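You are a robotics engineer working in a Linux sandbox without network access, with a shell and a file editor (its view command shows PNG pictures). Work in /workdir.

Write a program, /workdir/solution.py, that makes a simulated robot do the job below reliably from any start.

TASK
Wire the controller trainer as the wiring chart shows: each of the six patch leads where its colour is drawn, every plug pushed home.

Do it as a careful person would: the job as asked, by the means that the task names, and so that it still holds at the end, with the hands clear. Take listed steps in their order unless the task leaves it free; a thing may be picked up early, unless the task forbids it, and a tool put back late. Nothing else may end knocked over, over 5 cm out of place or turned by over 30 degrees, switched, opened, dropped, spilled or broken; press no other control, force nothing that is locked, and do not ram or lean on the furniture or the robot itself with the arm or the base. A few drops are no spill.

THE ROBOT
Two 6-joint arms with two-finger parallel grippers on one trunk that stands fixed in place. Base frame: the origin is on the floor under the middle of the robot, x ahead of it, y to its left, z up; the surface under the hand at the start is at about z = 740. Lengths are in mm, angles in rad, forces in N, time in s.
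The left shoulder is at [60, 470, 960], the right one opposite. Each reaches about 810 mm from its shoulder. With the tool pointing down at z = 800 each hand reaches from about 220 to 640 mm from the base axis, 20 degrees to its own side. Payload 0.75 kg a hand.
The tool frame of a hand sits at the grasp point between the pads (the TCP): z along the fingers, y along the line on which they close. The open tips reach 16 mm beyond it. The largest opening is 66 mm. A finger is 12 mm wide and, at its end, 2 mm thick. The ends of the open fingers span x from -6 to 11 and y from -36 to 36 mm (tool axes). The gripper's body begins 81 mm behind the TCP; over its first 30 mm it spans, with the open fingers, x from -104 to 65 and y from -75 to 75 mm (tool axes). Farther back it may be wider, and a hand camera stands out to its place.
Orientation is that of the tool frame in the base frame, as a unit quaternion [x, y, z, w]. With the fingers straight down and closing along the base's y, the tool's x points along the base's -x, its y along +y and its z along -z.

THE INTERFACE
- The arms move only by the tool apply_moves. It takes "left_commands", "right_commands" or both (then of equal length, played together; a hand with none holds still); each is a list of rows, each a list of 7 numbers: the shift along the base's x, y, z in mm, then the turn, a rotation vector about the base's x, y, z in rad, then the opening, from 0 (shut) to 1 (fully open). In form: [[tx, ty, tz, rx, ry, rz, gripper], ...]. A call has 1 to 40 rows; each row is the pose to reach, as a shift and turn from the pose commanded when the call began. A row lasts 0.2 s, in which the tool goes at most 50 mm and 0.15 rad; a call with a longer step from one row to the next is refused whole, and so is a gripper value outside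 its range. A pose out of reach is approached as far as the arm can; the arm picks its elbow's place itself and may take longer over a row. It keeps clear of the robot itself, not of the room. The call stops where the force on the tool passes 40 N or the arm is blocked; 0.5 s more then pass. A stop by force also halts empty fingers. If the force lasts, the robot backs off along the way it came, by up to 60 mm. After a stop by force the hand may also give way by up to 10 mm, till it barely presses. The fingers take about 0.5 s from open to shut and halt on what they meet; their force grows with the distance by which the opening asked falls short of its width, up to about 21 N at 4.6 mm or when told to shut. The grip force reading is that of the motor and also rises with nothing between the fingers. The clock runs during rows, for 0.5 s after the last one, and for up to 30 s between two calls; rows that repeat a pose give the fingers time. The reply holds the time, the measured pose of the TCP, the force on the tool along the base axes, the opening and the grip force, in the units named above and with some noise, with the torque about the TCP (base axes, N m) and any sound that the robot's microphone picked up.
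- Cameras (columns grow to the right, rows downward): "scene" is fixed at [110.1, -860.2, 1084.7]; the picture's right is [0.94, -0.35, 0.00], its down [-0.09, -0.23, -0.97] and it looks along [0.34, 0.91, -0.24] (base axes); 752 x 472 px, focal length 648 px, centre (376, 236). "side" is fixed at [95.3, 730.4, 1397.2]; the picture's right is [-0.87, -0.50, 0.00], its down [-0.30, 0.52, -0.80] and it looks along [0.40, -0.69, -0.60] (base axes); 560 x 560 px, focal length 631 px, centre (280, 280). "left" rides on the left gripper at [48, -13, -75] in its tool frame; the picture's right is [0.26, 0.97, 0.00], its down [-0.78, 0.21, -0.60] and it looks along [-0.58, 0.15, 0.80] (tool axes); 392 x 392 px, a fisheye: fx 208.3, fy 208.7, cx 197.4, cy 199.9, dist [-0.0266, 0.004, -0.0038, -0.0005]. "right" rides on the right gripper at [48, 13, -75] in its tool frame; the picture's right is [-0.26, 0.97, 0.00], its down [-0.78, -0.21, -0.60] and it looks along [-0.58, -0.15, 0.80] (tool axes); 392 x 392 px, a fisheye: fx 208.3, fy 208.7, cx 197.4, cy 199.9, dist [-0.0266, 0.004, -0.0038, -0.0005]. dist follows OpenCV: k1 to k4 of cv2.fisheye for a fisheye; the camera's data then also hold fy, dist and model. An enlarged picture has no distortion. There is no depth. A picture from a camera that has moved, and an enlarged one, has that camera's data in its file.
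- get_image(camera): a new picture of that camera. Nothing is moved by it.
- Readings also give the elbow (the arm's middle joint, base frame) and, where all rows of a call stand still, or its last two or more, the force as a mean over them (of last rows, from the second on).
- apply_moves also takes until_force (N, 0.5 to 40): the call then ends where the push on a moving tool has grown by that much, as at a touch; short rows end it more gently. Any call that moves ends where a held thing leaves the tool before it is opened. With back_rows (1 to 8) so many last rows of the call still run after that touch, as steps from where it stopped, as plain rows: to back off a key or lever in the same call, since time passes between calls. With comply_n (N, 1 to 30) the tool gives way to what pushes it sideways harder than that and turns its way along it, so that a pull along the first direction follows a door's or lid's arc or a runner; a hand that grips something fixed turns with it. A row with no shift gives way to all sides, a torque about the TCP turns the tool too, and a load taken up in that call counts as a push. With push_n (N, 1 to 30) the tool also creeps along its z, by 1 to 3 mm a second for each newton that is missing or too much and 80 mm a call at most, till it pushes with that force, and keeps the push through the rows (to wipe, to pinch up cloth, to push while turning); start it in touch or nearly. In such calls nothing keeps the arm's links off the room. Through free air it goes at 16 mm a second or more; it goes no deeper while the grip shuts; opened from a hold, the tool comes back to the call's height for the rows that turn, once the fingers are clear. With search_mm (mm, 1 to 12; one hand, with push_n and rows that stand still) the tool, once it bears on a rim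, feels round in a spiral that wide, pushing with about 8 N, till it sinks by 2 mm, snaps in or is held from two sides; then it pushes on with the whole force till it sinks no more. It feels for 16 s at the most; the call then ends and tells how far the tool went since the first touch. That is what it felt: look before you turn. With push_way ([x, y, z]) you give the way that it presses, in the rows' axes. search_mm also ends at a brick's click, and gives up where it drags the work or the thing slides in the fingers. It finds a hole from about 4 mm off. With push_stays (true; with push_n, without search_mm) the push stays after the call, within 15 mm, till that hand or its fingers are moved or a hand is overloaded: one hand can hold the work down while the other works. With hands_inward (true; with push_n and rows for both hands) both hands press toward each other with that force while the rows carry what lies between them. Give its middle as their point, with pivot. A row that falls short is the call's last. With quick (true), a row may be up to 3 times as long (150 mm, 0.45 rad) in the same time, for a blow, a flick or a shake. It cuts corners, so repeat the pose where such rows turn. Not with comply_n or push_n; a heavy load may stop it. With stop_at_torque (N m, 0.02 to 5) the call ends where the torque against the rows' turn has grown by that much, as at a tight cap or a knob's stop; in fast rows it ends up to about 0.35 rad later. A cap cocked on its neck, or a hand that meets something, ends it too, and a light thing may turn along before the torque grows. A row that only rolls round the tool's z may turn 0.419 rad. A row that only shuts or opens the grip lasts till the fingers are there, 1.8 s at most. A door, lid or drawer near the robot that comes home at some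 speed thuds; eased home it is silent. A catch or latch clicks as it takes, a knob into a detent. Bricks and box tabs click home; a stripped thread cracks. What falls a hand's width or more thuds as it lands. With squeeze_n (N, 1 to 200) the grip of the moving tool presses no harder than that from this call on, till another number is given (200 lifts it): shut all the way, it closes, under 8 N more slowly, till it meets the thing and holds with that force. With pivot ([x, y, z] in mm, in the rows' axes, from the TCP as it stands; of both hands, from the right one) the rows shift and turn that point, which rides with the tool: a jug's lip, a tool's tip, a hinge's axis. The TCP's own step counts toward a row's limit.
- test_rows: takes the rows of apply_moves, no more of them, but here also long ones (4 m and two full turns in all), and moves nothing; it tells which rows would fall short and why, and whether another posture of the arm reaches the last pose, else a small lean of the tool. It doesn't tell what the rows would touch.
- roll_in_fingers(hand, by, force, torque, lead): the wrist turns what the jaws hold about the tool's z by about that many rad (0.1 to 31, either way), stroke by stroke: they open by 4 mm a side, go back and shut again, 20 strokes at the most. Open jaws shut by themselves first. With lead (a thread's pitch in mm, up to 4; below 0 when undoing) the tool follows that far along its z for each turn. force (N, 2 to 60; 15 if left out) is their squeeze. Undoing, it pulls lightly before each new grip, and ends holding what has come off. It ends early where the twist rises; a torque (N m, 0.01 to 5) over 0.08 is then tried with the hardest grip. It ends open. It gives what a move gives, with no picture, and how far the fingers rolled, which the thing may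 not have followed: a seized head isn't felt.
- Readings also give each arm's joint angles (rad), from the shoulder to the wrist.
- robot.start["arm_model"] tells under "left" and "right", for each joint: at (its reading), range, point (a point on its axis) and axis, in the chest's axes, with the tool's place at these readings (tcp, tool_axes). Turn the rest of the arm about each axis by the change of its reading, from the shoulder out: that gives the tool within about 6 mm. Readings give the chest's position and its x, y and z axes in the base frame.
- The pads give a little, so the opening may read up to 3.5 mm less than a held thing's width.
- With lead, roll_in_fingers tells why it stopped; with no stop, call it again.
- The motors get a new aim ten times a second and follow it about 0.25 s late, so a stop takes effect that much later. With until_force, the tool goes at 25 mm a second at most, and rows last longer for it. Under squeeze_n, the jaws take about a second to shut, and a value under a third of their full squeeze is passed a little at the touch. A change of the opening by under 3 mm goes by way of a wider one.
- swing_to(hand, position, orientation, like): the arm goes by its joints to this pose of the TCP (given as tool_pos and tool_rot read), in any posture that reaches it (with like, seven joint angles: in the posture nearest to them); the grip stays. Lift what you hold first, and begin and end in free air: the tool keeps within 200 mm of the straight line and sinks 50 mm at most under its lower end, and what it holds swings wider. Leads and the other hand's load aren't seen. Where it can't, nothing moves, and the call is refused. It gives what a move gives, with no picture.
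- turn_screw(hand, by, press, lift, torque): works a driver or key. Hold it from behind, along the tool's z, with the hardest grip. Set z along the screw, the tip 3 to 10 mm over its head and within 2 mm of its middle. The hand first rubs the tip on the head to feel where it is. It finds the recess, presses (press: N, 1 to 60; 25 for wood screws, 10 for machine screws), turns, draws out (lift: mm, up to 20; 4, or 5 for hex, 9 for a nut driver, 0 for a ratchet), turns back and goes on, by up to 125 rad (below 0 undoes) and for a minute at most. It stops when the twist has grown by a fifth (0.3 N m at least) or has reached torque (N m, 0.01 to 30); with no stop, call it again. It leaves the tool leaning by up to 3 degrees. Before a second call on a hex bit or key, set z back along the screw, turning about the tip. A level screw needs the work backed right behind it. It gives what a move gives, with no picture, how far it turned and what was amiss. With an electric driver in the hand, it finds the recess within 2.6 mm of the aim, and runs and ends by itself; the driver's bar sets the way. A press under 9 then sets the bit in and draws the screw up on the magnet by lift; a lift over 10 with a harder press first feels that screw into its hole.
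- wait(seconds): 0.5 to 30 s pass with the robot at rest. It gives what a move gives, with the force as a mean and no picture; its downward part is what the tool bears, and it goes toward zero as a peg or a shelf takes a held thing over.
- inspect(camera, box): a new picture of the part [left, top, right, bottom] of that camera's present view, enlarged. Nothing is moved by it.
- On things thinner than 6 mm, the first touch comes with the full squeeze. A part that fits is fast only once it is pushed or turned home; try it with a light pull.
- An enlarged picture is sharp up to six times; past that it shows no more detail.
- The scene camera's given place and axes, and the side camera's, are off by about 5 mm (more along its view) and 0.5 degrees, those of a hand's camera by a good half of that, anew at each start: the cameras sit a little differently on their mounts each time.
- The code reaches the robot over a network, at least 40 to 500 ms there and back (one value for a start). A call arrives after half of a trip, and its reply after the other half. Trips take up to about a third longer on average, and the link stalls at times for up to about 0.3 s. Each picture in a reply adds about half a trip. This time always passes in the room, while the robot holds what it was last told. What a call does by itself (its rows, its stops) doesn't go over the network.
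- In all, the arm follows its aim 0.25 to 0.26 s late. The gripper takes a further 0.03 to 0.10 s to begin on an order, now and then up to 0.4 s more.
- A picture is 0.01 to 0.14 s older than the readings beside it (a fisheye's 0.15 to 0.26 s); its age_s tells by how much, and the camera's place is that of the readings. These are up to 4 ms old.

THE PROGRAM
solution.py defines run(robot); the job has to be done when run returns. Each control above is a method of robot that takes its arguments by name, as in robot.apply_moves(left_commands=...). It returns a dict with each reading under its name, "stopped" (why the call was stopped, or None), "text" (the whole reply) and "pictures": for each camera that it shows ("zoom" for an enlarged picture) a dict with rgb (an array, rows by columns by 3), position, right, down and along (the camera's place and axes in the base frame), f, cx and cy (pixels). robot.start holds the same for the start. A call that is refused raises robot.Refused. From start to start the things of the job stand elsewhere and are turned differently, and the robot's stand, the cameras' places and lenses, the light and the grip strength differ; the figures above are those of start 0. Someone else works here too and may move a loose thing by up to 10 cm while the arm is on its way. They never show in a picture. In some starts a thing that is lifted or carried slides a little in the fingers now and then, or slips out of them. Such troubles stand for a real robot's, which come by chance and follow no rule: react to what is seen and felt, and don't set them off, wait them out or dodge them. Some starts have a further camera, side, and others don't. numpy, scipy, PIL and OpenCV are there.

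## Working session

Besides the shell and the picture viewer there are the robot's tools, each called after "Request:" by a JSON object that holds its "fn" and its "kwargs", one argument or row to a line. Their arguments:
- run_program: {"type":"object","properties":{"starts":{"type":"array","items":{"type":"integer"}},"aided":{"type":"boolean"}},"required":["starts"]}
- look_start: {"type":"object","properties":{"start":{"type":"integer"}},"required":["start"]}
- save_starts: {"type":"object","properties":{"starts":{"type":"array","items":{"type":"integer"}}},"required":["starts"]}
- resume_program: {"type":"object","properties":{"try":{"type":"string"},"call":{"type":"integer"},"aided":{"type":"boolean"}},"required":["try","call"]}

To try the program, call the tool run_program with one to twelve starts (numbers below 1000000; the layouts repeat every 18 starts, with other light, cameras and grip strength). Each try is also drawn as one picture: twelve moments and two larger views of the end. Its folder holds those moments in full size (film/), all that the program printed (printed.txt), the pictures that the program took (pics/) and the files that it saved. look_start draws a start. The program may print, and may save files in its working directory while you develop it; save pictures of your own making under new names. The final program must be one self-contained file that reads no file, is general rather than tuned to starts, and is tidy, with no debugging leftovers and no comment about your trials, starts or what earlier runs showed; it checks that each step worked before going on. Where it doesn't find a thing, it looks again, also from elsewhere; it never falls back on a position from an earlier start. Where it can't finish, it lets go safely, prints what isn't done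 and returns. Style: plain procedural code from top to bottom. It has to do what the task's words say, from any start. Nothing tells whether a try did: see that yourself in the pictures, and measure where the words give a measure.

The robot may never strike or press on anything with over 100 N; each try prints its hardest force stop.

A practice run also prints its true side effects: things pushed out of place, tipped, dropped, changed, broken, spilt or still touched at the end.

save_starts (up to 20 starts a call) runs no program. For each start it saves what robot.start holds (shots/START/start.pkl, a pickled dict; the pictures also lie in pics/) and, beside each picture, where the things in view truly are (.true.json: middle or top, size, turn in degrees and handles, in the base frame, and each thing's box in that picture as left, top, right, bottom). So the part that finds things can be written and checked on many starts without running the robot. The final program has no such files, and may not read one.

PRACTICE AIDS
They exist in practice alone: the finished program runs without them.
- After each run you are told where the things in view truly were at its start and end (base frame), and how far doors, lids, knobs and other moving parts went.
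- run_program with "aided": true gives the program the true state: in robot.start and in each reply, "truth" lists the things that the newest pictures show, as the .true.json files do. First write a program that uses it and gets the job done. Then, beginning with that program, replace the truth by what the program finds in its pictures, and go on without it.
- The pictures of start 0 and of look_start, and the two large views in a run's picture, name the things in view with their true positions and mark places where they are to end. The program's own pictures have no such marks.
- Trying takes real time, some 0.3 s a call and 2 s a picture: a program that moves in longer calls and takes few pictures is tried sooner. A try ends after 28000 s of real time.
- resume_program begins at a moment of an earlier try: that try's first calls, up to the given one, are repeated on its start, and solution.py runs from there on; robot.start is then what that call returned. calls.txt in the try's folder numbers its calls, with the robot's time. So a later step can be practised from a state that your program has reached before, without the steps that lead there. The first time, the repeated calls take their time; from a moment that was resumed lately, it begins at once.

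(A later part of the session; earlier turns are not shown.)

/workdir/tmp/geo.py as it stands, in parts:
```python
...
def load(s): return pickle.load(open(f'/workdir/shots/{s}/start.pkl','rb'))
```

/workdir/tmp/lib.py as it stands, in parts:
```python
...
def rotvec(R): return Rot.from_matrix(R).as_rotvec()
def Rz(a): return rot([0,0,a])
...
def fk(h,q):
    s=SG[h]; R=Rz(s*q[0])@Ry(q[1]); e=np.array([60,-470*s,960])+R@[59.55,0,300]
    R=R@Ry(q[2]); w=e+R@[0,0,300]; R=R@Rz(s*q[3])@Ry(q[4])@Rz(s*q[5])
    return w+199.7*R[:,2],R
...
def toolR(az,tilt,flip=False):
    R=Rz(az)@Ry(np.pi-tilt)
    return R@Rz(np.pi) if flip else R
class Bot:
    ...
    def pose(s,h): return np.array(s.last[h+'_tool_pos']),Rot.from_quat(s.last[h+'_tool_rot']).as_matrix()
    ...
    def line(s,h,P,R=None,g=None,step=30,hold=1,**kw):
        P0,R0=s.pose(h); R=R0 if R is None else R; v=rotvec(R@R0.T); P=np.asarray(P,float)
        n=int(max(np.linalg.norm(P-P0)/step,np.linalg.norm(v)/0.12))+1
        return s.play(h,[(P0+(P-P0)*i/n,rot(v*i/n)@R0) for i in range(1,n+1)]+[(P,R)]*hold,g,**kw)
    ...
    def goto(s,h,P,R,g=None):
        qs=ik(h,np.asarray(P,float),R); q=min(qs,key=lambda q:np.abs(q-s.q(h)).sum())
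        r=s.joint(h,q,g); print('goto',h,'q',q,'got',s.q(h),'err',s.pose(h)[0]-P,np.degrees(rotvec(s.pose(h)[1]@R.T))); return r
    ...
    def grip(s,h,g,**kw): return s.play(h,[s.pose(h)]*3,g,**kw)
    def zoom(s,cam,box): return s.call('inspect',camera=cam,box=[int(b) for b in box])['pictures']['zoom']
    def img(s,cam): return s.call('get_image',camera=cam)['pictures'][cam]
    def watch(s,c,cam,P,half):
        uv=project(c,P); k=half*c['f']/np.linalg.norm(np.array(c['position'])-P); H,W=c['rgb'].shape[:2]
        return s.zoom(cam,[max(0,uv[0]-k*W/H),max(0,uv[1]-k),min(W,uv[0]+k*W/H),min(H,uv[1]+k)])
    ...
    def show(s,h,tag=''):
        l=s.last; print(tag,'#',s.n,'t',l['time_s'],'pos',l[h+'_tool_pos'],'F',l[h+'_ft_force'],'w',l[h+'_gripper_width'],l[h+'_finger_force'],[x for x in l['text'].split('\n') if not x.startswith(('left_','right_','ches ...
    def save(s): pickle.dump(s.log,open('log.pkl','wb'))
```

Request:
{"fn": "run_program", "kwargs": {
  "starts": [2,7,12,10],
  "aided": true
}}

```text
start 2: the program ran to its end; ended at 120 s after 55 calls; force stops 0; side effects: none; picture: runs/008_start2/film.png
truly, at the start (base frame, mm): red patch lead middle [294.0, -388.0, 742.0]; red plug middle [363.0, -311.0, 746.0], turned -54.0 degrees; red plug middle [407.0, -332.0, 746.0], turned -54.0 degrees; blue patch lead middle [490.0, 286.0, 742.0]; blue plug middle [566.0, 285.0, 746.0], turned -58.0 degrees; blue plug middle [609.0, 261.0, 746.0], turned -58.0 degrees; black patch lead middle [415.0, -220.0, 742.0]; black plug middle [518.0, -214.0, 746.0], turned -99.0 degrees; black plug middle [535.0, -260.0, 746.0], turned -99.0 degrees; yellow patch lead middle [296.0, 166.0, 742.0]; yellow plug middle [392.0, 204.0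, 746.0], turned -81.0 degrees; yellow plug middle [423.0, 165.0, 746.0], turned -81.0 degrees; green patch lead middle [389.0, 233.0, 742.0]; green plug middle [485.0, 267.0, 746.0], turned -80.0 degrees; green plug middle [517.0, 229.0, 746.0], turned -80.0 degrees; white patch lead middle [386.0, -370.0, 747.0]
truly, at the end (base frame, mm): red patch lead middle [294.0, -388.0, 742.0]; red plug middle [363.0, -311.0, 746.0], turned -54.0 degrees; red plug middle [407.0, -332.0, 746.0], turned -54.0 degrees; blue patch lead middle [490.0, 286.0, 742.0]; blue plug middle [566.0, 285.0, 746.0], turned -58.0 degrees; blue plug middle [609.0, 261.0, 746.0], turned -58.0 degrees; black patch lead middle [415.0, -220.0, 742.0]; black plug middle [518.0, -214.0, 746.0], turned -99.0 degrees; black plug middle [535.0, -260.0, 746.0], turned -99.0 degrees; yellow patch lead middle [296.0, 166.0, 742.0]; yellow plug middle [392.0, 204.0, 746.0], turned -81.0 degrees; yellow plug middle [423.0, 165.0, 746.0], turned -81.0 degrees; green patch lead middle [389.0, 233.0, 742.0]; green plug middle [485.0, 267.0, 746.0], turned -80.0 degrees; green plug middle [517.0, 229.0, 746.0], turned -80.0 degrees; white patch lead middle [386.0, -370.0, 747.0]
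{'left': array([ 0.54,  0.29,  1.93, -0.59,  0.06,  0.61]), 'right': array([ 0.54,  0.29,  1.93, -0.59,  0.06,  0.61])}
{'left': array([0.39, 0.23, 1.98, 0.  , 0.93, 0.19]), 'right': array([0.39, 0.23, 1.98, 0.  , 0.93, 0.19])}
{'left': array([ 0.82, -0.02,  2.39, -0.93,  0.64,  1.75]), 'right': array([ 0.82, -0.02,  2.39, -0.93,  0.64,  1.75])}
[347.6 265.4 890.8]
time_s: 119.8
left_tool_pos: [343.8, 269.4, 896.9]
left_tool_rot: [-0.098, 0.956, -0.002, 0.277]
left_ft_force: [0.3, 0.4, -2.4]
left_wrist_torque: [-0.07, -0.02, -0.05]
left_gripper_width: 66.0
left_finger_force: 0.1
left_joint angles: [0.869, -0.037, 0.0, 2.32, -0.78, 0.672, 1.651]
left_elbow: [91.0, 432.9, 1261.9]
right_tool_pos: [346.6, -266.0, 885.1]
right_tool_rot: [0.106, 0.951, 0.014, 0.291]
right_ft_force: [-0.9, -1.3, 1.1]
right_wrist_torque: [0.1, 0.01, 0.05]
right_gripper_width: 66.0
right_finger_force: 0.0
right_joint angles: [0.876, 0.0, 0.0, 2.34, -0.885, 0.621, 1.791]
right_elbow: [98.1, -424.1, 1260.3]
chest position: [-0.1, 0.0, 960.0]
chest axes: [[1.0, 0.0, 0.0], [0.0, 1.0, 0.0], [0.0, 0.0, 1.0]]
1798028409.5920396 1798028497.7748954

start 7: the program ran to its end; ended at 124 s after 55 calls; force stops 0; side effects: none; picture: runs/008_start7/film.png
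truly, at the start (base frame, mm): red patch lead middle [274.0, -164.0, 742.0]; red plug middle [376.0, -181.0, 746.0], turned -113.0 degrees; red plug middle [381.0, -230.0, 746.0], turned -113.0 degrees; blue patch lead middle [396.0, 451.0, 742.0]; blue plug middle [498.0, 480.0, 746.0], turned -86.0 degrees; blue plug middle [519.0, 441.0, 746.0], turned -85.0 degrees; black patch lead middle [462.0, -150.0, 742.0]; black plug middle [555.0, -105.0, 746.0], turned -77.0 degrees; black plug middle [588.0, -141.0, 746.0], turned -77.0 degrees; yellow patch lead middle [362.0, 255.0, 742.0]; yellow plug middle [461.0, 284.0, 746.0], turned -87.0 degrees; yellow plug middle [488.0, 242.0, 746.0], turned -87.0 degrees; green patch lead middle [450.0, 379.0, 743.0]; green plug middle [546.0, 344.0, 746.0], turned -122.0 degrees; green plug middle [544.0, 294.0, 746.0], turned -123.0 degrees; white patch lead middle [431.0, -280.0, 742.0]
truly, at the end (base frame, mm): red patch lead middle [274.0, -164.0, 742.0]; red plug middle [376.0, -181.0, 746.0], turned -113.0 degrees; red plug middle [381.0, -230.0, 746.0], turned -113.0 degrees; blue patch lead middle [396.0, 451.0, 742.0]; blue plug middle [498.0, 480.0, 746.0], turned -86.0 degrees; blue plug middle [519.0, 441.0, 746.0], turned -85.0 degrees; black patch lead middle [462.0, -150.0, 742.0]; black plug middle [555.0, -105.0, 746.0], turned -77.0 degrees; black plug middle [588.0, -141.0, 746.0], turned -77.0 degrees; yellow patch lead middle [362.0, 255.0, 742.0]; yellow plug middle [461.0, 284.0, 746.0], turned -87.0 degrees; yellow plug middle [488.0, 242.0, 746.0], turned -87.0 degrees; green patch lead middle [450.0, 379.0, 743.0]; green plug middle [546.0, 344.0, 746.0], turned -122.0 degrees; green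 plug middle [544.0, 294.0, 746.0], turned -123.0 degrees; white patch lead middle [431.0, -280.0, 742.0]
{'left': array([ 0.54,  0.29,  1.93, -0.59,  0.06,  0.61]), 'right': array([ 0.54,  0.29,  1.93, -0.59,  0.06,  0.61])}
{'left': array([0.39, 0.23, 1.98, 0.  , 0.93, 0.19]), 'right': array([0.39, 0.23, 1.98, 0.  , 0.93, 0.19])}
{'left': array([ 0.82, -0.02,  2.39, -0.93,  0.64,  1.75]), 'right': array([ 0.82, -0.02,  2.39, -0.93,  0.64,  1.75])}
[349.  265.1 887.3]
time_s: 123.9
left_tool_pos: [345.7, 268.6, 893.8]
left_tool_rot: [-0.102, 0.954, -0.002, 0.283]
left_ft_force: [-0.2, -0.1, -2.7]
left_wrist_torque: [-0.09, -0.03, -0.02]
left_gripper_width: 66.0
left_finger_force: 0.0
left_joint angles: [0.873, -0.023, 0.0, 2.321, -0.813, 0.663, 1.695]
left_elbow: [94.1, 430.0, 1261.0]
right_tool_pos: [347.1, -265.8, 890.0]
right_tool_rot: [0.105, 0.951, 0.012, 0.29]
right_ft_force: [-0.5, -0.8, 1.0]
right_wrist_torque: [0.09, -0.02, 0.06]
right_gripper_width: 66.0
right_finger_force: 0.1
right_joint angles: [0.876, -0.01, 0.0, 2.332, -0.859, 0.635, 1.756]
right_elbow: [95.9, -427.2, 1261.1]
chest position: [-0.0, -0.1, 960.0]
chest axes: [[1.0, 0.0, 0.0], [0.0, 1.0, 0.0], [0.0, 0.0, 1.0]]
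1798028410.6369634 1798028497.3558817

start 12: the program ran to its end; ended at 127 s after 55 calls; force stops 0; side effects: none; picture: runs/008_start12/film.png
truly, at the start (base frame, mm): red patch lead middle [436.0, -433.0, 742.0]; red plug middle [537.0, -408.0, 746.0], turned -89.0 degrees; red plug middle [562.0, -451.0, 746.0], turned -89.0 degrees; blue patch lead middle [418.0, 176.0, 742.0]; blue plug middle [512.0, 218.0, 746.0], turned -79.0 degrees; blue plug middle [544.0, 181.0, 746.0], turned -79.0 degrees; black patch lead middle [357.0, -384.0, 742.0]; black plug middle [448.0, -334.0, 746.0], turned -74.0 degrees; black plug middle [483.0, -369.0, 746.0], turned -74.0 degrees; yellow patch lead middle [334.0, -8.0, 743.0]; yellow plug middle [408.0, 65.0, 746.0], turned -59.0 degrees; yellow plug middle [451.0, 40.0, 746.0], turned -61.0 degrees; green patch lead middle [442.0, 36.0, 742.0]; green plug middle [531.0, 88.0, 746.0], turned -73.0 degrees; green plug middle [567.0, 54.0, 746.0], turned -73.0 degrees; white patch lead middle [455.0, -573.0, 742.0]
truly, at the end (base frame, mm): red patch lead middle [436.0, -433.0, 742.0]; red plug middle [537.0, -408.0, 746.0], turned -89.0 degrees; red plug middle [562.0, -451.0, 746.0], turned -89.0 degrees; blue patch lead middle [418.0, 176.0, 742.0]; blue plug middle [512.0, 218.0, 746.0], turned -79.0 degrees; blue plug middle [544.0, 181.0, 746.0], turned -79.0 degrees; black patch lead middle [357.0, -384.0, 742.0]; black plug middle [448.0, -334.0, 746.0], turned -74.0 degrees; black plug middle [483.0, -369.0, 746.0], turned -74.0 degrees; yellow patch lead middle [334.0, -8.0, 743.0]; yellow plug middle [408.0, 65.0, 746.0], turned -59.0 degrees; yellow plug middle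 [451.0, 40.0, 746.0], turned -61.0 degrees; green patch lead middle [442.0, 36.0, 742.0]; green plug middle [531.0, 88.0, 746.0], turned -73.0 degrees; green plug middle [567.0, 54.0, 746.0], turned -73.0 degrees; white patch lead middle [455.0, -573.0, 742.0]
{'left': array([ 0.54,  0.29,  1.93, -0.59,  0.06,  0.61]), 'right': array([ 0.54,  0.29,  1.93, -0.59,  0.06,  0.61])}
{'left': array([0.39, 0.23, 1.98, 0.  , 0.93, 0.19]), 'right': array([0.39, 0.23, 1.98, 0.  , 0.93, 0.19])}
{'left': array([ 0.82, -0.02,  2.39, -0.93,  0.64,  1.75]), 'right': array([ 0.82, -0.02,  2.39, -0.93,  0.64,  1.75])}
[345.7 264.1 891.1]
time_s: 127.2
left_tool_pos: [342.1, 268.4, 897.6]
left_tool_rot: [-0.099, 0.955, 0.0, 0.281]
left_ft_force: [0.9, -0.4, -2.8]
left_wrist_torque: [-0.07, -0.03, -0.09]
left_gripper_width: 66.1
left_finger_force: 0.1
left_joint angles: [0.881, -0.037, 0.0, 2.321, -0.792, 0.681, 1.672]
left_elbow: [91.0, 433.0, 1261.9]
right_tool_pos: [347.5, -265.5, 888.0]
right_tool_rot: [0.105, 0.95, 0.017, 0.293]
right_ft_force: [-0.5, -0.4, 1.5]
right_wrist_torque: [0.04, -0.02, 0.05]
right_gripper_width: 66.1
right_finger_force: 0.1
right_joint angles: [0.874, -0.009, 0.0, 2.342, -0.885, 0.616, 1.787]
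right_elbow: [96.2, -425.9, 1261.0]
chest position: [-0.0, -0.1, 959.8]
chest axes: [[1.0, 0.0, 0.0], [0.0, 1.0, 0.0], [0.0, 0.0, 1.0]]
1798028408.6039007 1798028500.2161994

start 10: the program ran to its end; ended at 139 s after 55 calls; force stops 0; side effects: none; picture: runs/008_start10/film.png
truly, at the start (base frame, mm): red patch lead middle [382.0, -286.0, 742.0]; red plug middle [478.0, -249.0, 746.0], turned -82.0 degrees; red plug middle [508.0, -288.0, 746.0], turned -82.0 degrees; blue patch lead middle [502.0, 415.0, 742.0]; blue plug middle [596.0, 372.0, 746.0], turned -128.0 degrees; blue plug middle [588.0, 323.0, 746.0], turned -128.0 degrees; black patch lead middle [272.0, -212.0, 742.0]; black plug middle [361.0, -159.0, 746.0], turned -72.0 degrees; black plug middle [397.0, -193.0, 746.0], turned -72.0 degrees; yellow patch lead middle [386.0, 206.0, 742.0]; yellow plug middle [484.0, 237.0, 746.0], turned -85.0 degrees; yellow plug middle [512.0, 196.0, 746.0], turned -85.0 degrees; green patch lead middle [303.0, 266.0, 742.0]; green plug middle [397.0, 309.0, 746.0], turned -78.0 degrees; green plug middle [430.0, 272.0, 746.0], turned -78.0 degrees; white patch lead middle [351.0, -347.0, 742.0]
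truly, at the end (base frame, mm): red patch lead middle [382.0, -286.0, 742.0]; red plug middle [478.0, -249.0, 746.0], turned -82.0 degrees; red plug middle [508.0, -288.0, 746.0], turned -82.0 degrees; blue patch lead middle [502.0, 415.0, 742.0]; blue plug middle [596.0, 372.0, 746.0], turned -128.0 degrees; blue plug middle [588.0, 323.0, 746.0], turned -128.0 degrees; black patch lead middle [272.0, -212.0, 742.0]; black plug middle [361.0, -159.0, 746.0], turned -72.0 degrees; black plug middle [397.0, -193.0, 746.0], turned -72.0 degrees; yellow patch lead middle [386.0, 206.0, 742.0]; yellow plug middle [484.0, 237.0, 746.0], turned -85.0 degrees; yellow plug middle [512.0, 196.0, 746.0], turned -85.0 degrees; green patch lead middle [303.0, 266.0, 742.0]; green plug middle [397.0, 309.0, 746.0], turned -78.0 degrees; green plug middle [430.0, 272.0, 746.0], turned -78.0 degrees; white patch lead middle [351.0, -347.0, 742.0]
{'left': array([ 0.54,  0.29,  1.93, -0.59,  0.06,  0.61]), 'right': array([ 0.54,  0.29,  1.93, -0.59,  0.06,  0.61])}
{'left': array([0.39, 0.23, 1.98, 0.  , 0.93, 0.19]), 'right': array([0.39, 0.23, 1.98, 0.  , 0.93, 0.19])}
{'left': array([ 0.82, -0.02,  2.39, -0.93,  0.64,  1.75]), 'right': array([ 0.82, -0.02,  2.39, -0.93,  0.64,  1.75])}
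[346.3 267.  891.1]
time_s: 139.2
left_tool_pos: [342.4, 271.2, 897.5]
left_tool_rot: [-0.1, 0.953, -0.001, 0.284]
left_ft_force: [-0.6, 1.1, -2.2]
left_wrist_torque: [-0.06, -0.01, -0.05]
left_gripper_width: 66.0
left_finger_force: 0.0
left_joint angles: [0.878, -0.042, 0.0, 2.33, -0.806, 0.677, 1.686]
left_elbow: [90.1, 433.9, 1262.0]
right_tool_pos: [348.4, -266.6, 885.0]
right_tool_rot: [0.107, 0.952, 0.013, 0.287]
right_ft_force: [-1.6, -2.0, 0.0]
right_wrist_torque: [0.06, 0.04, 0.03]
right_gripper_width: 66.0
right_finger_force: 0.1
right_joint angles: [0.866, 0.003, 0.0, 2.334, -0.864, 0.618, 1.766]
right_elbow: [98.9, -424.0, 1259.9]
chest position: [-0.1, -0.2, 959.9]
chest axes: [[1.0, 0.0, 0.0], [0.0, 1.0, 0.0], [0.0, 0.0, 1.0]]
1798028410.4608178 1798028510.871592
```

```bash
cd /workdir/tmp; cat > t4.py <<'E'
from lib import *
np.set_printoptions(precision=3,suppress=True,linewidth=170)
def jac(h,q):
    P,R=fk(h,q); J=[]
    for i in range(6):
        d=np.zeros(6); d[i]=1e-5; P2,R2=fk(h,q+d); J.append(np.r_[(P2-P)/1e3,rotvec(R2@R.T)]/1e-5)
    return np.array(J).T
for s in (2,7,12,10):
  data=pickle.load(open(f'/workdir/runs/008_start{s}/data.pkl','rb'))
  for h in ('left','right'):
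    A=np.array([a[h] for a,r in data]); Q=np.array([np.array(r[h+'_joint angles'])[[0,1,3,4,5,6]] for a,r in data])
    tau=np.array([jac(h,q).T@np.r_[r[h+'_ft_force'],r[h+'_wrist_torque']] for q,(a,r) in zip(Q,data)])
    E=A-Q; dQ=np.vstack([Q[:1]*0,np.diff(Q,axis=0)]); dA=np.vstack([Q[:1]*0,np.diff(A,axis=0)])
    fkerr=np.array([fk(h,q)[0]-r[h+'_tool_pos'] for q,(a,r) in zip(Q,data)])
    print(s,h,'K',np.array([np.polyfit(E[18:,i],tau[18:,i],1)[0] for i in range(6)]),'tau0',np.array([np.polyfit(E[18:,i],tau[18:,i],1)[1] for i in range(6)]),'fk',fkerr.mean(0),fkerr.std(0))
    for k in range(3):
        sl=slice(18*k+1,18*k+18); o=[]
        for i in range(6):
            m=(dQ[sl,i]>0.006)&(dA[sl,i]>0); n=(dQ[sl,i]<-0.006)&(dA[sl,i]<0)
            o.append(f'{1e3*np.median(E[sl,i][m]):.0f}/{1e3*np.median(E[sl,i][n]):.0f}')
        print('     ',k,o)
    if s==2 and h=='left':
        for a,e,d in zip(dA[18:36],E[18:36],dQ[18:36]): print((a*1e3).round(),(e*1e3).round(),(d*1e3).round())
E
python3 t4.py 2>/dev/null
```

```text
2 left K [  -1.832  -21.53  -124.999   -1.173  -14.622    0.782] tau0 [-0.015  0.396 -0.121  0.003 -0.351 -0.013] fk [-0.052  0.037  0.038] [0.245 0.237 0.368]
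      0 ['4/2', '22/-14', '-3/-10', '-114/-95', '-6/-18', '189/294']
      1 ['-0/-1', '26/-12', '7/-5', '3/-3', '-21/-23', '6/6']
      2 ['-6/-11', '29/4', '2/-6', '-21/-24', '-13/-28', '28/29']
[-212.  -27.   73.  556.  893. -423.] [ -2.  -5.  -3.   0. -11.   4.] [-209.   -8.   68.  342.  888. -206.]
[-60. -60. -10.  10.  10.  60.] [ -1.  -4. -11.   0. -15.   7.] [-61. -61.  -2.  10.  14.  57.]
[0. 0. 0. 0. 0. 0.] [ -1.  -2.  -9.   0. -15.   7.] [ 0. -2. -2.  0.  0.  0.]
[ 10.  60.  10.  50.  50. -60.] [  4.  27.   1.   1. -18.   6.] [  5.  31.   0.  49.  53. -59.]
[-10. -60.  10.   0. -10.  10.] [ -4. -11.   7.   1. -24.   2.] [ -2. -22.   4.   0.  -4.  14.]
[ 30.  30. -30.   0.  10. -60.] [ -0.  19.  -4.   1. -23.  -7.] [ 26.   0. -19.   0.   9. -51.]
[ 30. -10.  60.   0. -10.  10.] [ -0.   9.   7.  -3. -24.   4.] [30.  0. 49.  4. -9. -1.]
[-10.  10. -30.   0.  10.  10.] [ -5.  19.  -5.  -1. -21.   2.] [ -5.   0. -18.  -2.   7.  12.]
[0. 0. 0. 0. 0. 0.] [ -5.  19.  -3.  -1. -21.   2.] [ 0.  0. -2.  0.  0.  0.]
[ 10. -30. -60. -10.   0.  10.] [  4. -11.  -6.  -6. -19.  10.] [  1.   0. -57.  -5.  -2.   2.]
[-60.  10. -10. -30. -60. -30.] [ -1.  -1.  -5.  -1. -18.   7.] [-55.   0. -11. -35. -61. -27.]
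[ 30.  30.   0.  40. -60. -10.] [ -0.  24.  -5.   8. -21.  -0.] [ 29.   5.   0.  31. -57.  -3.]
[ 10.  30.  10. -60.   0.  10.] [  4.  25.   3. -10. -19.  12.] [  6.  29.   2. -42.  -2.  -2.]
[ 30. -60. -10.  30.  60. -10.] [  3. -18.  -2.   4. -22.   2.] [ 31. -17.  -5.  16.  63.   0.]
[0. 0. 0. 0. 0. 0.] [  1. -14.   2.   2. -22.   2.] [ 2. -4. -4.  2.  0.  0.]
[-10. -10.   0. -10. -60.   0.] [ -0. -14.   2.  -3. -28.   7.] [ -9. -10.   0.  -5. -54.  -5.]
[ 30.  10.  30. -30.   0.  30.] [ -0.  -2.   7.  -3. -21.  11.] [ 30.  -2.  25. -30.  -7.  26.]
[-10. -10. -30.  10.  30.  60.] [ -4. -12.  -4.   2. -20.   6.] [ -6.   0. -19.   5.  29.  65.]
2 right K [  -7.722  -27.59  -118.644    1.161   -2.368   -0.522] tau0 [-0.039  0.301 -1.453 -0.011  0.022 -0.011] fk [-0.115 -0.025 -0.024] [0.252 0.251 0.36 ]
      0 ['7/-2', '13/-22', '-9/-21', '-38/-14', '17/7', '29/46']
      1 ['5/-1', '19/-13', '-5/-22', '-2/-8', '5/-1', '5/-1']
      2 ['-5/-14', '19/-7', '-5/-19', '16/11', '-5/-13', '-17/-18']
7 left K [   7.501  -23.489 -105.752   -1.513  -12.033    0.899] tau0 [-0.011  0.219 -0.711 -0.011 -0.09   0.001] fk [-0.162  0.017 -0.059] [0.215 0.282 0.308]
      0 ['9/2', '13/-27', '-4/-14', '-150/-54', '14/5', '80/136']
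      1 ['6/3', '16/-15', '-3/-11', '-1/-8', '2/-1', '5/-2']
      2 ['-2/-4', '17/-7', '-0/-11', '14/3', '-5/-9', '-4/-2']
7 right K [ -11.203  -17.398 -102.006   -2.447  -14.568   -0.047] tau0 [-0.12   0.359 -0.198 -0.016 -0.365  0.003] fk [-0.142  0.026 -0.002] [0.265 0.265 0.307]
      0 ['3/-0', '22/-13', '-3/-14', '-77/-71', '-7/-12', '120/143']
      1 ['-0/-5', '25/-5', '5/-11', '4/1', '-17/-21', '-2/-7']
      2 ['-7/-10', '28/4', '7/-9', '-17/-19', '-24/-30', '25/25']
12 left K [  -2.123  -18.245 -107.251   -4.204  -14.157    1.083] tau0 [-0.07   0.392 -0.441 -0.063 -0.281 -0.014] fk [-0.035  0.019  0.063] [0.253 0.255 0.346]
      0 ['0/-2', '25/-14', '-2/-10', '-103/-95', '-5/-17', '280/613']
      1 ['-0/-5', '26/-8', '-1/-11', '-1/-7', '-12/-20', '-2/-6']
      2 ['-8/-11', '32/2', '3/-10', '-15/-13', '-17/-23', '22/16']
12 right K [ -12.015  -23.509 -108.556    4.85    -2.527   -0.102] tau0 [-0.083  0.394 -1.088  0.008  0.018  0.003] fk [-0.062 -0.006  0.018] [0.232 0.28  0.329]
      0 ['5/0', '14/-21', '-9/-23', '-74/-92', '11/7', '78/93']
      1 ['4/-0', '21/-15', '-4/-18', '-6/-8', '2/-1', '13/-0']
      2 ['-3/-13', '24/-8', '-3/-19', '6/5', '-6/-13', '2/-4']
10 left K [  -2.99   -24.038 -118.89     3.121   -5.885    0.446] tau0 [-0.026  0.591 -1.021  0.036 -0.051 -0.   ] fk [0.002 0.002 0.112] [0.231 0.332 0.32 ]
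      0 ['7/-2', '16/-13', '-6/-19', '-175/-122', '7/-2', '170/183']
      1 ['5/-1', '28/-3', '-5/-17', '2/-8', '-2/-11', '6/1']
      2 ['-5/-13', '32/4', '-2/-16', '1/-5', '-16/-21', '12/2']
10 right K [ -26.266  -25.097 -125.15    -5.769   -0.771    0.127] tau0 [-0.014  0.166 -0.633 -0.015 -0.02  -0.001] fk [-0.037 -0.035  0.023] [0.244 0.295 0.303]
      0 ['5/-1', '14/-25', '-5/-12', '-124/-67', '5/-6', '97/92']
      1 ['4/-0', '12/-21', '-2/-11', '4/-3', '-5/-7', '1/-0']
      2 ['1/-6', '14/-12', '1/-11', '-4/-7', '-3/-13', '6/4']
```

```bash
cd /workdir; cat > solution.py <<'E'
import sys; sys.path.insert(0,'/workdir/tmp')
from lib import *
def run(robot):
    b=Bot(robot); C=robot.start['pictures']; h='left'
    b.goto('right',[330,-380,1000],toolR(0,0))
    b.line(h,[400,100,930],toolR(0,0),g=0.4)
    for R in (toolR(0,np.pi/2)@Rz(np.pi/2),toolR(0,np.pi/2)):
        for k in (0,1):
            b.goto(h,[540,60,1000],Rz(-0.6)@R); b.grip(h,0.4)
        P,R=b.pose(h); b.watch(C['scene'],'scene',P-110*R[:,2],130)
    for g in (0,0.18,0.4,1):
        b.grip(h,g); b.show(h); b.img(h); b.zoom(h,[110,110,290,290])
    b.save()
E
```

```text
(no output)
```

Request:
{"fn": "run_program", "kwargs": {
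  "starts": [14],
  "aided": true
}}

```text
start 14: the program ran to its end; ended at 25 s after 24 calls; force stops 0; side effects: none; picture: runs/009_start14/film.png
truly, at the start (base frame, mm): red patch lead middle [491.0, -372.0, 744.0]; red plug middle [565.0, -301.0, 746.0], turned -61.0 degrees; red plug middle [607.0, -327.0, 746.0], turned -61.0 degrees; blue patch lead middle [278.0, 325.0, 742.0]; blue plug middle [378.0, 352.0, 746.0], turned -88.0 degrees; blue plug middle [404.0, 309.0, 746.0], turned -88.0 degrees; black patch lead middle [364.0, -353.0, 742.0]; black plug middle [457.0, -308.0, 746.0], turned -77.0 degrees; black plug middle [490.0, -344.0, 746.0], turned -77.0 degrees; yellow patch lead middle [415.0, 82.0, 742.0]; yellow plug middle [509.0, 125.0, 746.0], turned -78.0 degrees; yellow plug middle [541.0, 88.0, 746.0], turned -78.0 degrees; green patch lead middle [454.0, 166.0, 742.0]; green plug middle [526.0, 241.0, 746.0], turned -57.0 degrees; green plug middle [570.0, 218.0, 746.0], turned -57.0 degrees; white patch lead middle [267.0, -480.0, 742.0]
truly, at the end (base frame, mm): red patch lead middle [491.0, -372.0, 744.0]; red plug middle [565.0, -301.0, 746.0], turned -61.0 degrees; red plug middle [607.0, -327.0, 746.0], turned -61.0 degrees; blue patch lead middle [278.0, 325.0, 742.0]; blue plug middle [378.0, 352.0, 746.0], turned -88.0 degrees; blue plug middle [404.0, 309.0, 746.0], turned -88.0 degrees; black patch lead middle [364.0, -353.0, 742.0]; black plug middle [457.0, -308.0, 746.0], turned -77.0 degrees; black plug middle [490.0, -344.0, 746.0], turned -77.0 degrees; yellow patch lead middle [415.0, 82.0, 742.0]; yellow plug middle [509.0, 125.0, 746.0], turned -78.0 degrees; yellow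 plug middle [541.0, 88.0, 746.0], turned -78.0 degrees; green patch lead middle [454.0, 166.0, 742.0]; green plug middle [526.0, 241.0, 746.0], turned -57.0 degrees; green plug middle [570.0, 218.0, 746.0], turned -57.0 degrees; white patch lead middle [267.0, -480.0, 742.0]
goto right q [ 0.32 -0.22  2.02  0.    1.35  0.32] got [ 0.31 -0.22  2.01  0.01  1.36  0.31] err [-0.4 -1.2 -1. ] [0.23 0.8  0.  ]
goto left q [ 0.76  0.52  1.74 -2.9   0.7   1.38] got [ 0.74  0.51  1.71 -2.94  0.58  1.4 ] err [ 3.2 -2.3 -5.8] [ 3.04  3.62 -1.77]
goto left q [ 0.76  0.52  1.74 -2.9   0.7   1.38] got [ 0.75  0.51  1.74 -2.9   0.69  1.38] err [1.  2.2 5.2] [ 0.    0.   -0.03]
goto left q [ 0.76  0.52  1.74 -2.9   0.7   2.95] got [ 0.78  0.51  1.74 -2.77  0.66  2.85] err [-2.2  1.1 -2.8] [1.8  1.99 2.69]
goto left q [ 0.76  0.52  1.74 -2.9   0.7   2.95] got [ 0.76  0.51  1.73 -2.89  0.69  2.96] err [-1.1 -1.1  8.3] [-0.85  0.01 -0.01]
 # 13 t 20.1 pos [539.1, 59.1, 1009.3] F [-1.3, 1.1, 0.0] w 0.0 21.9 []
 # 16 t 21.6 pos [539.2, 59.1, 1009.6] F [-0.9, 0.7, 0.5] w 12.0 0.1 []
 # 19 t 23.1 pos [539.3, 58.9, 1009.8] F [-1.6, 1.5, -0.4] w 26.0 0.1 []
 # 22 t 24.6 pos [539.5, 59.0, 1010.0] F [-0.6, -0.5, -0.3] w 66.0 0.0 []
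```

```bash
cd /workdir; ls; ls tmp runs; cat tmp/geo.py; cat tmp/lib.py
```

```text
pics
runs
shots
solution.py
start0
tmp
runs:
002_start14
003_start14
004_start2
005_start2
006_start2
007_start2
008_start10
008_start12
008_start2
008_start7
009_start14

tmp:
__pycache__
a.png
fitp.py
fitplug.py
geo.py
kin.py
lib.py
m_left_0.png
m_left_1.png
m_right_0.png
m_right_1.png
m_scene_0.png
m_scene_1.png
m_scene_2.png
m_side_0.png
m_side_1.png
m_side_2.png
mont.py
sheet.py
t1.py
t2.py
t3.py
t4.py
trainers.pkl
import numpy as np, cv2, json, pickle
def cam_R(c): return np.array([c['right'],c['down'],c['along']],float)
def project(c,P):
    q=(np.asarray(P,float)-np.array(c['position']))@cam_R(c).T
    if c.get('model')=='fisheye':
        r=np.hypot(q[...,0],q[...,1]); th=np.arctan2(r,q[...,2]); k=c['dist']
        td=th*(1+k[0]*th**2+k[1]*th**4+k[2]*th**6+k[3]*th**8); s=td/np.maximum(r,1e-9)
        return np.stack([c['cx']+c['f']*q[...,0]*s,c['cy']+c['fy']*q[...,1]*s],-1)
    return np.stack([c['cx']+c['f']*q[...,0]/q[...,2],c['cy']+c['f']*q[...,1]/q[...,2]],-1)
def rays(c,uv):
    uv=np.asarray(uv,float)
    x=(uv[...,0]-c['cx'])/c['f']; y=(uv[...,1]-c['cy'])/c.get('fy',c['f'])
    if c.get('model')=='fisheye':
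        td=np.hypot(x,y); th=td.copy(); k=c['dist']
        for _ in range(10): th=td/(1+k[0]*th**2+k[1]*th**4+k[2]*th**6+k[3]*th**8)
        s=np.sin(th)/np.maximum(td,1e-9); d=np.stack([x*s,y*s,np.cos(th)],-1)
    else: d=np.stack([x,y,np.ones_like(x)],-1)
    d=d@cam_R(c); return d/np.linalg.norm(d,axis=-1,keepdims=True)
def on_plane(c,uv,z):
    d=rays(c,uv); p=np.array(c['position']); return p+d*((z-p[2])/d[...,2])[...,None]
def ortho(c,z,x0,x1,y0,y1,res):
    X,Y=np.meshgrid(np.arange(x1,x0,-res),np.arange(y1,y0,-res),indexing='ij')
    uv=project(c,np.stack([X,Y,np.full_like(X,z,dtype=float)],-1)).astype(np.float32)
    return cv2.remap(c['rgb'],uv[...,0]-0.5,uv[...,1]-0.5,cv2.INTER_LINEAR)
def loadpic(path):
    c=json.load(open(path+'.json')); c['rgb']=cv2.imread(path+'.png')[...,::-1].copy(); return c
def load(s): return pickle.load(open(f'/workdir/shots/{s}/start.pkl','rb'))
import numpy as np, time, pickle, cv2
from scipy.spatial.transform import Rotation as Rot
from geo import *
np.set_printoptions(precision=2,suppress=True,linewidth=160)
def rot(v): return Rot.from_rotvec(v).as_matrix()
def rotvec(R): return Rot.from_matrix(R).as_rotvec()
def Rz(a): return rot([0,0,a])
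def Ry(a): return rot([0,a,0])
def unit(v): v=np.asarray(v,float); return v/np.linalg.norm(v)
SG={'left':-1,'right':1}
LO=np.array([-3.054,-1.815,0.035,-3.054,-1.832,-3.054]); HI=np.array([3.054,1.221,3.106,3.054,2.199,3.054])
def fk(h,q):
    s=SG[h]; R=Rz(s*q[0])@Ry(q[1]); e=np.array([60,-470*s,960])+R@[59.55,0,300]
    R=R@Ry(q[2]); w=e+R@[0,0,300]; R=R@Rz(s*q[3])@Ry(q[4])@Rz(s*q[5])
    return w+199.7*R[:,2],R
def ik(h,P,R):
    s=SG[h]; w=P-199.7*R[:,2]-[60,-470*s,960]; az=np.arctan2(w[1],w[0]); d=np.linalg.norm(w); L1=305.85
    if d>604: return []
    q2=np.arctan2(np.hypot(w[0],w[1]),w[2])-np.arccos((L1**2+d*d-300**2)/(2*L1*d))-0.196
    q3=np.pi-np.arccos((L1**2+300**2-d*d)/(2*L1*300))+0.196
    a,b,c=Rot.from_matrix((Rz(az)@Ry(q2+q3)).T@R).as_euler('ZYZ')
    out=[]
    for a,b,c in ((a,b,c),(a+np.pi,-b,c+np.pi)):
        q=np.array([s*az,q2,q3,(s*a+np.pi)%(2*np.pi)-np.pi,b,(s*c+np.pi)%(2*np.pi)-np.pi])
        if np.all(q>LO) and np.all(q<HI): out.append(q)
    return out
def toolR(az,tilt,flip=False):
    R=Rz(az)@Ry(np.pi-tilt)
    return R@Rz(np.pi) if flip else R
class Bot:
    def __init__(s,robot):
        s.r=robot; s.last=robot.start; s.log=[]; s.truth=robot.start.get('truth'); s.n=0
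        if 'left_tool_pos' not in s.last: s.call('wait',seconds=0.5)
        s.g={h:min(1,s.last[h+'_gripper_width']/66) for h in SG}
    def call(s,name,**kw):
        r=getattr(s.r,name)(**kw); s.n+=1
        if 'left_tool_pos' in r: s.last=r
        if r.get('truth'): s.truth=r['truth']
        s.log.append((name,kw,{k:v for k,v in r.items()}))
        if r.get('stopped'): print('  stopped:',r['stopped'])
        return r
    def pose(s,h): return np.array(s.last[h+'_tool_pos']),Rot.from_quat(s.last[h+'_tool_rot']).as_matrix()
    def q(s,h): return np.array(s.last[h+'_joint angles'])[[0,1,3,4,5,6]]
    def play(s,h,poses,g=None,**kw):
        if g is not None: s.g[h]=g
        P0,R0=s.pose(h)
        for i in range(0,len(poses),40):
            rows=[[*(P-P0),*rotvec(R@R0.T),s.g[h]] for P,R in poses[i:i+40]]
            r=s.call('apply_moves',**{h+'_commands':[[float(x) for x in row] for row in rows]},**kw)
            if r.get('stopped'): break
            P0,R0=poses[min(i+39,len(poses)-1)]
        return r
    def line(s,h,P,R=None,g=None,step=30,hold=1,**kw):
        P0,R0=s.pose(h); R=R0 if R is None else R; v=rotvec(R@R0.T); P=np.asarray(P,float)
        n=int(max(np.linalg.norm(P-P0)/step,np.linalg.norm(v)/0.12))+1
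        return s.play(h,[(P0+(P-P0)*i/n,rot(v*i/n)@R0) for i in range(1,n+1)]+[(P,R)]*hold,g,**kw)
    def joint(s,h,q1,g=None,**kw):
        q0=s.q(h); Pm,Rm=s.pose(h); n=2
        while True:
            ps=[(Pm,Rm)]+[fk(h,q0+(q1-q0)*i/n) for i in range(1,n+1)]
            if all(np.linalg.norm(a[0]-b[0])<35 and np.linalg.norm(rotvec(a[1]@b[1].T))<0.14 for a,b in zip(ps,ps[1:])): break
            n+=1
        return s.play(h,ps[1:]+ps[-1:],g,**kw)
    def goto(s,h,P,R,g=None):
        qs=ik(h,np.asarray(P,float),R); q=min(qs,key=lambda q:np.abs(q-s.q(h)).sum())
        r=s.joint(h,q,g); print('goto',h,'q',q,'got',s.q(h),'err',s.pose(h)[0]-P,np.degrees(rotvec(s.pose(h)[1]@R.T))); return r
    def settle(s,h,P,R,n=3):
        for i in range(n):
            e=s.pose(h)[0]-P; a=np.degrees(rotvec(s.pose(h)[1]@R.T)); print('  err',e,a)
            if np.linalg.norm(e)<0.7: break
            s.line(h,P,R)
    def grip(s,h,g,**kw): return s.play(h,[s.pose(h)]*3,g,**kw)
    def zoom(s,cam,box): return s.call('inspect',camera=cam,box=[int(b) for b in box])['pictures']['zoom']
    def img(s,cam): return s.call('get_image',camera=cam)['pictures'][cam]
    def watch(s,c,cam,P,half):
        uv=project(c,P); k=half*c['f']/np.linalg.norm(np.array(c['position'])-P); H,W=c['rgb'].shape[:2]
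        return s.zoom(cam,[max(0,uv[0]-k*W/H),max(0,uv[1]-k),min(W,uv[0]+k*W/H),min(H,uv[1]+k)])
    def plugs(s,col): return [t for t in s.truth if t['name']==col+' plug']
    def show(s,h,tag=''):
        l=s.last; print(tag,'#',s.n,'t',l['time_s'],'pos',l[h+'_tool_pos'],'F',l[h+'_ft_force'],'w',l[h+'_gripper_width'],l[h+'_finger_force'],[x for x in l['text'].split('\n') if not x.startswith(('left_','right_','chest','time_s','left joints','right joints'))])
    def save(s): pickle.dump(s.log,open('log.pkl','wb'))
```

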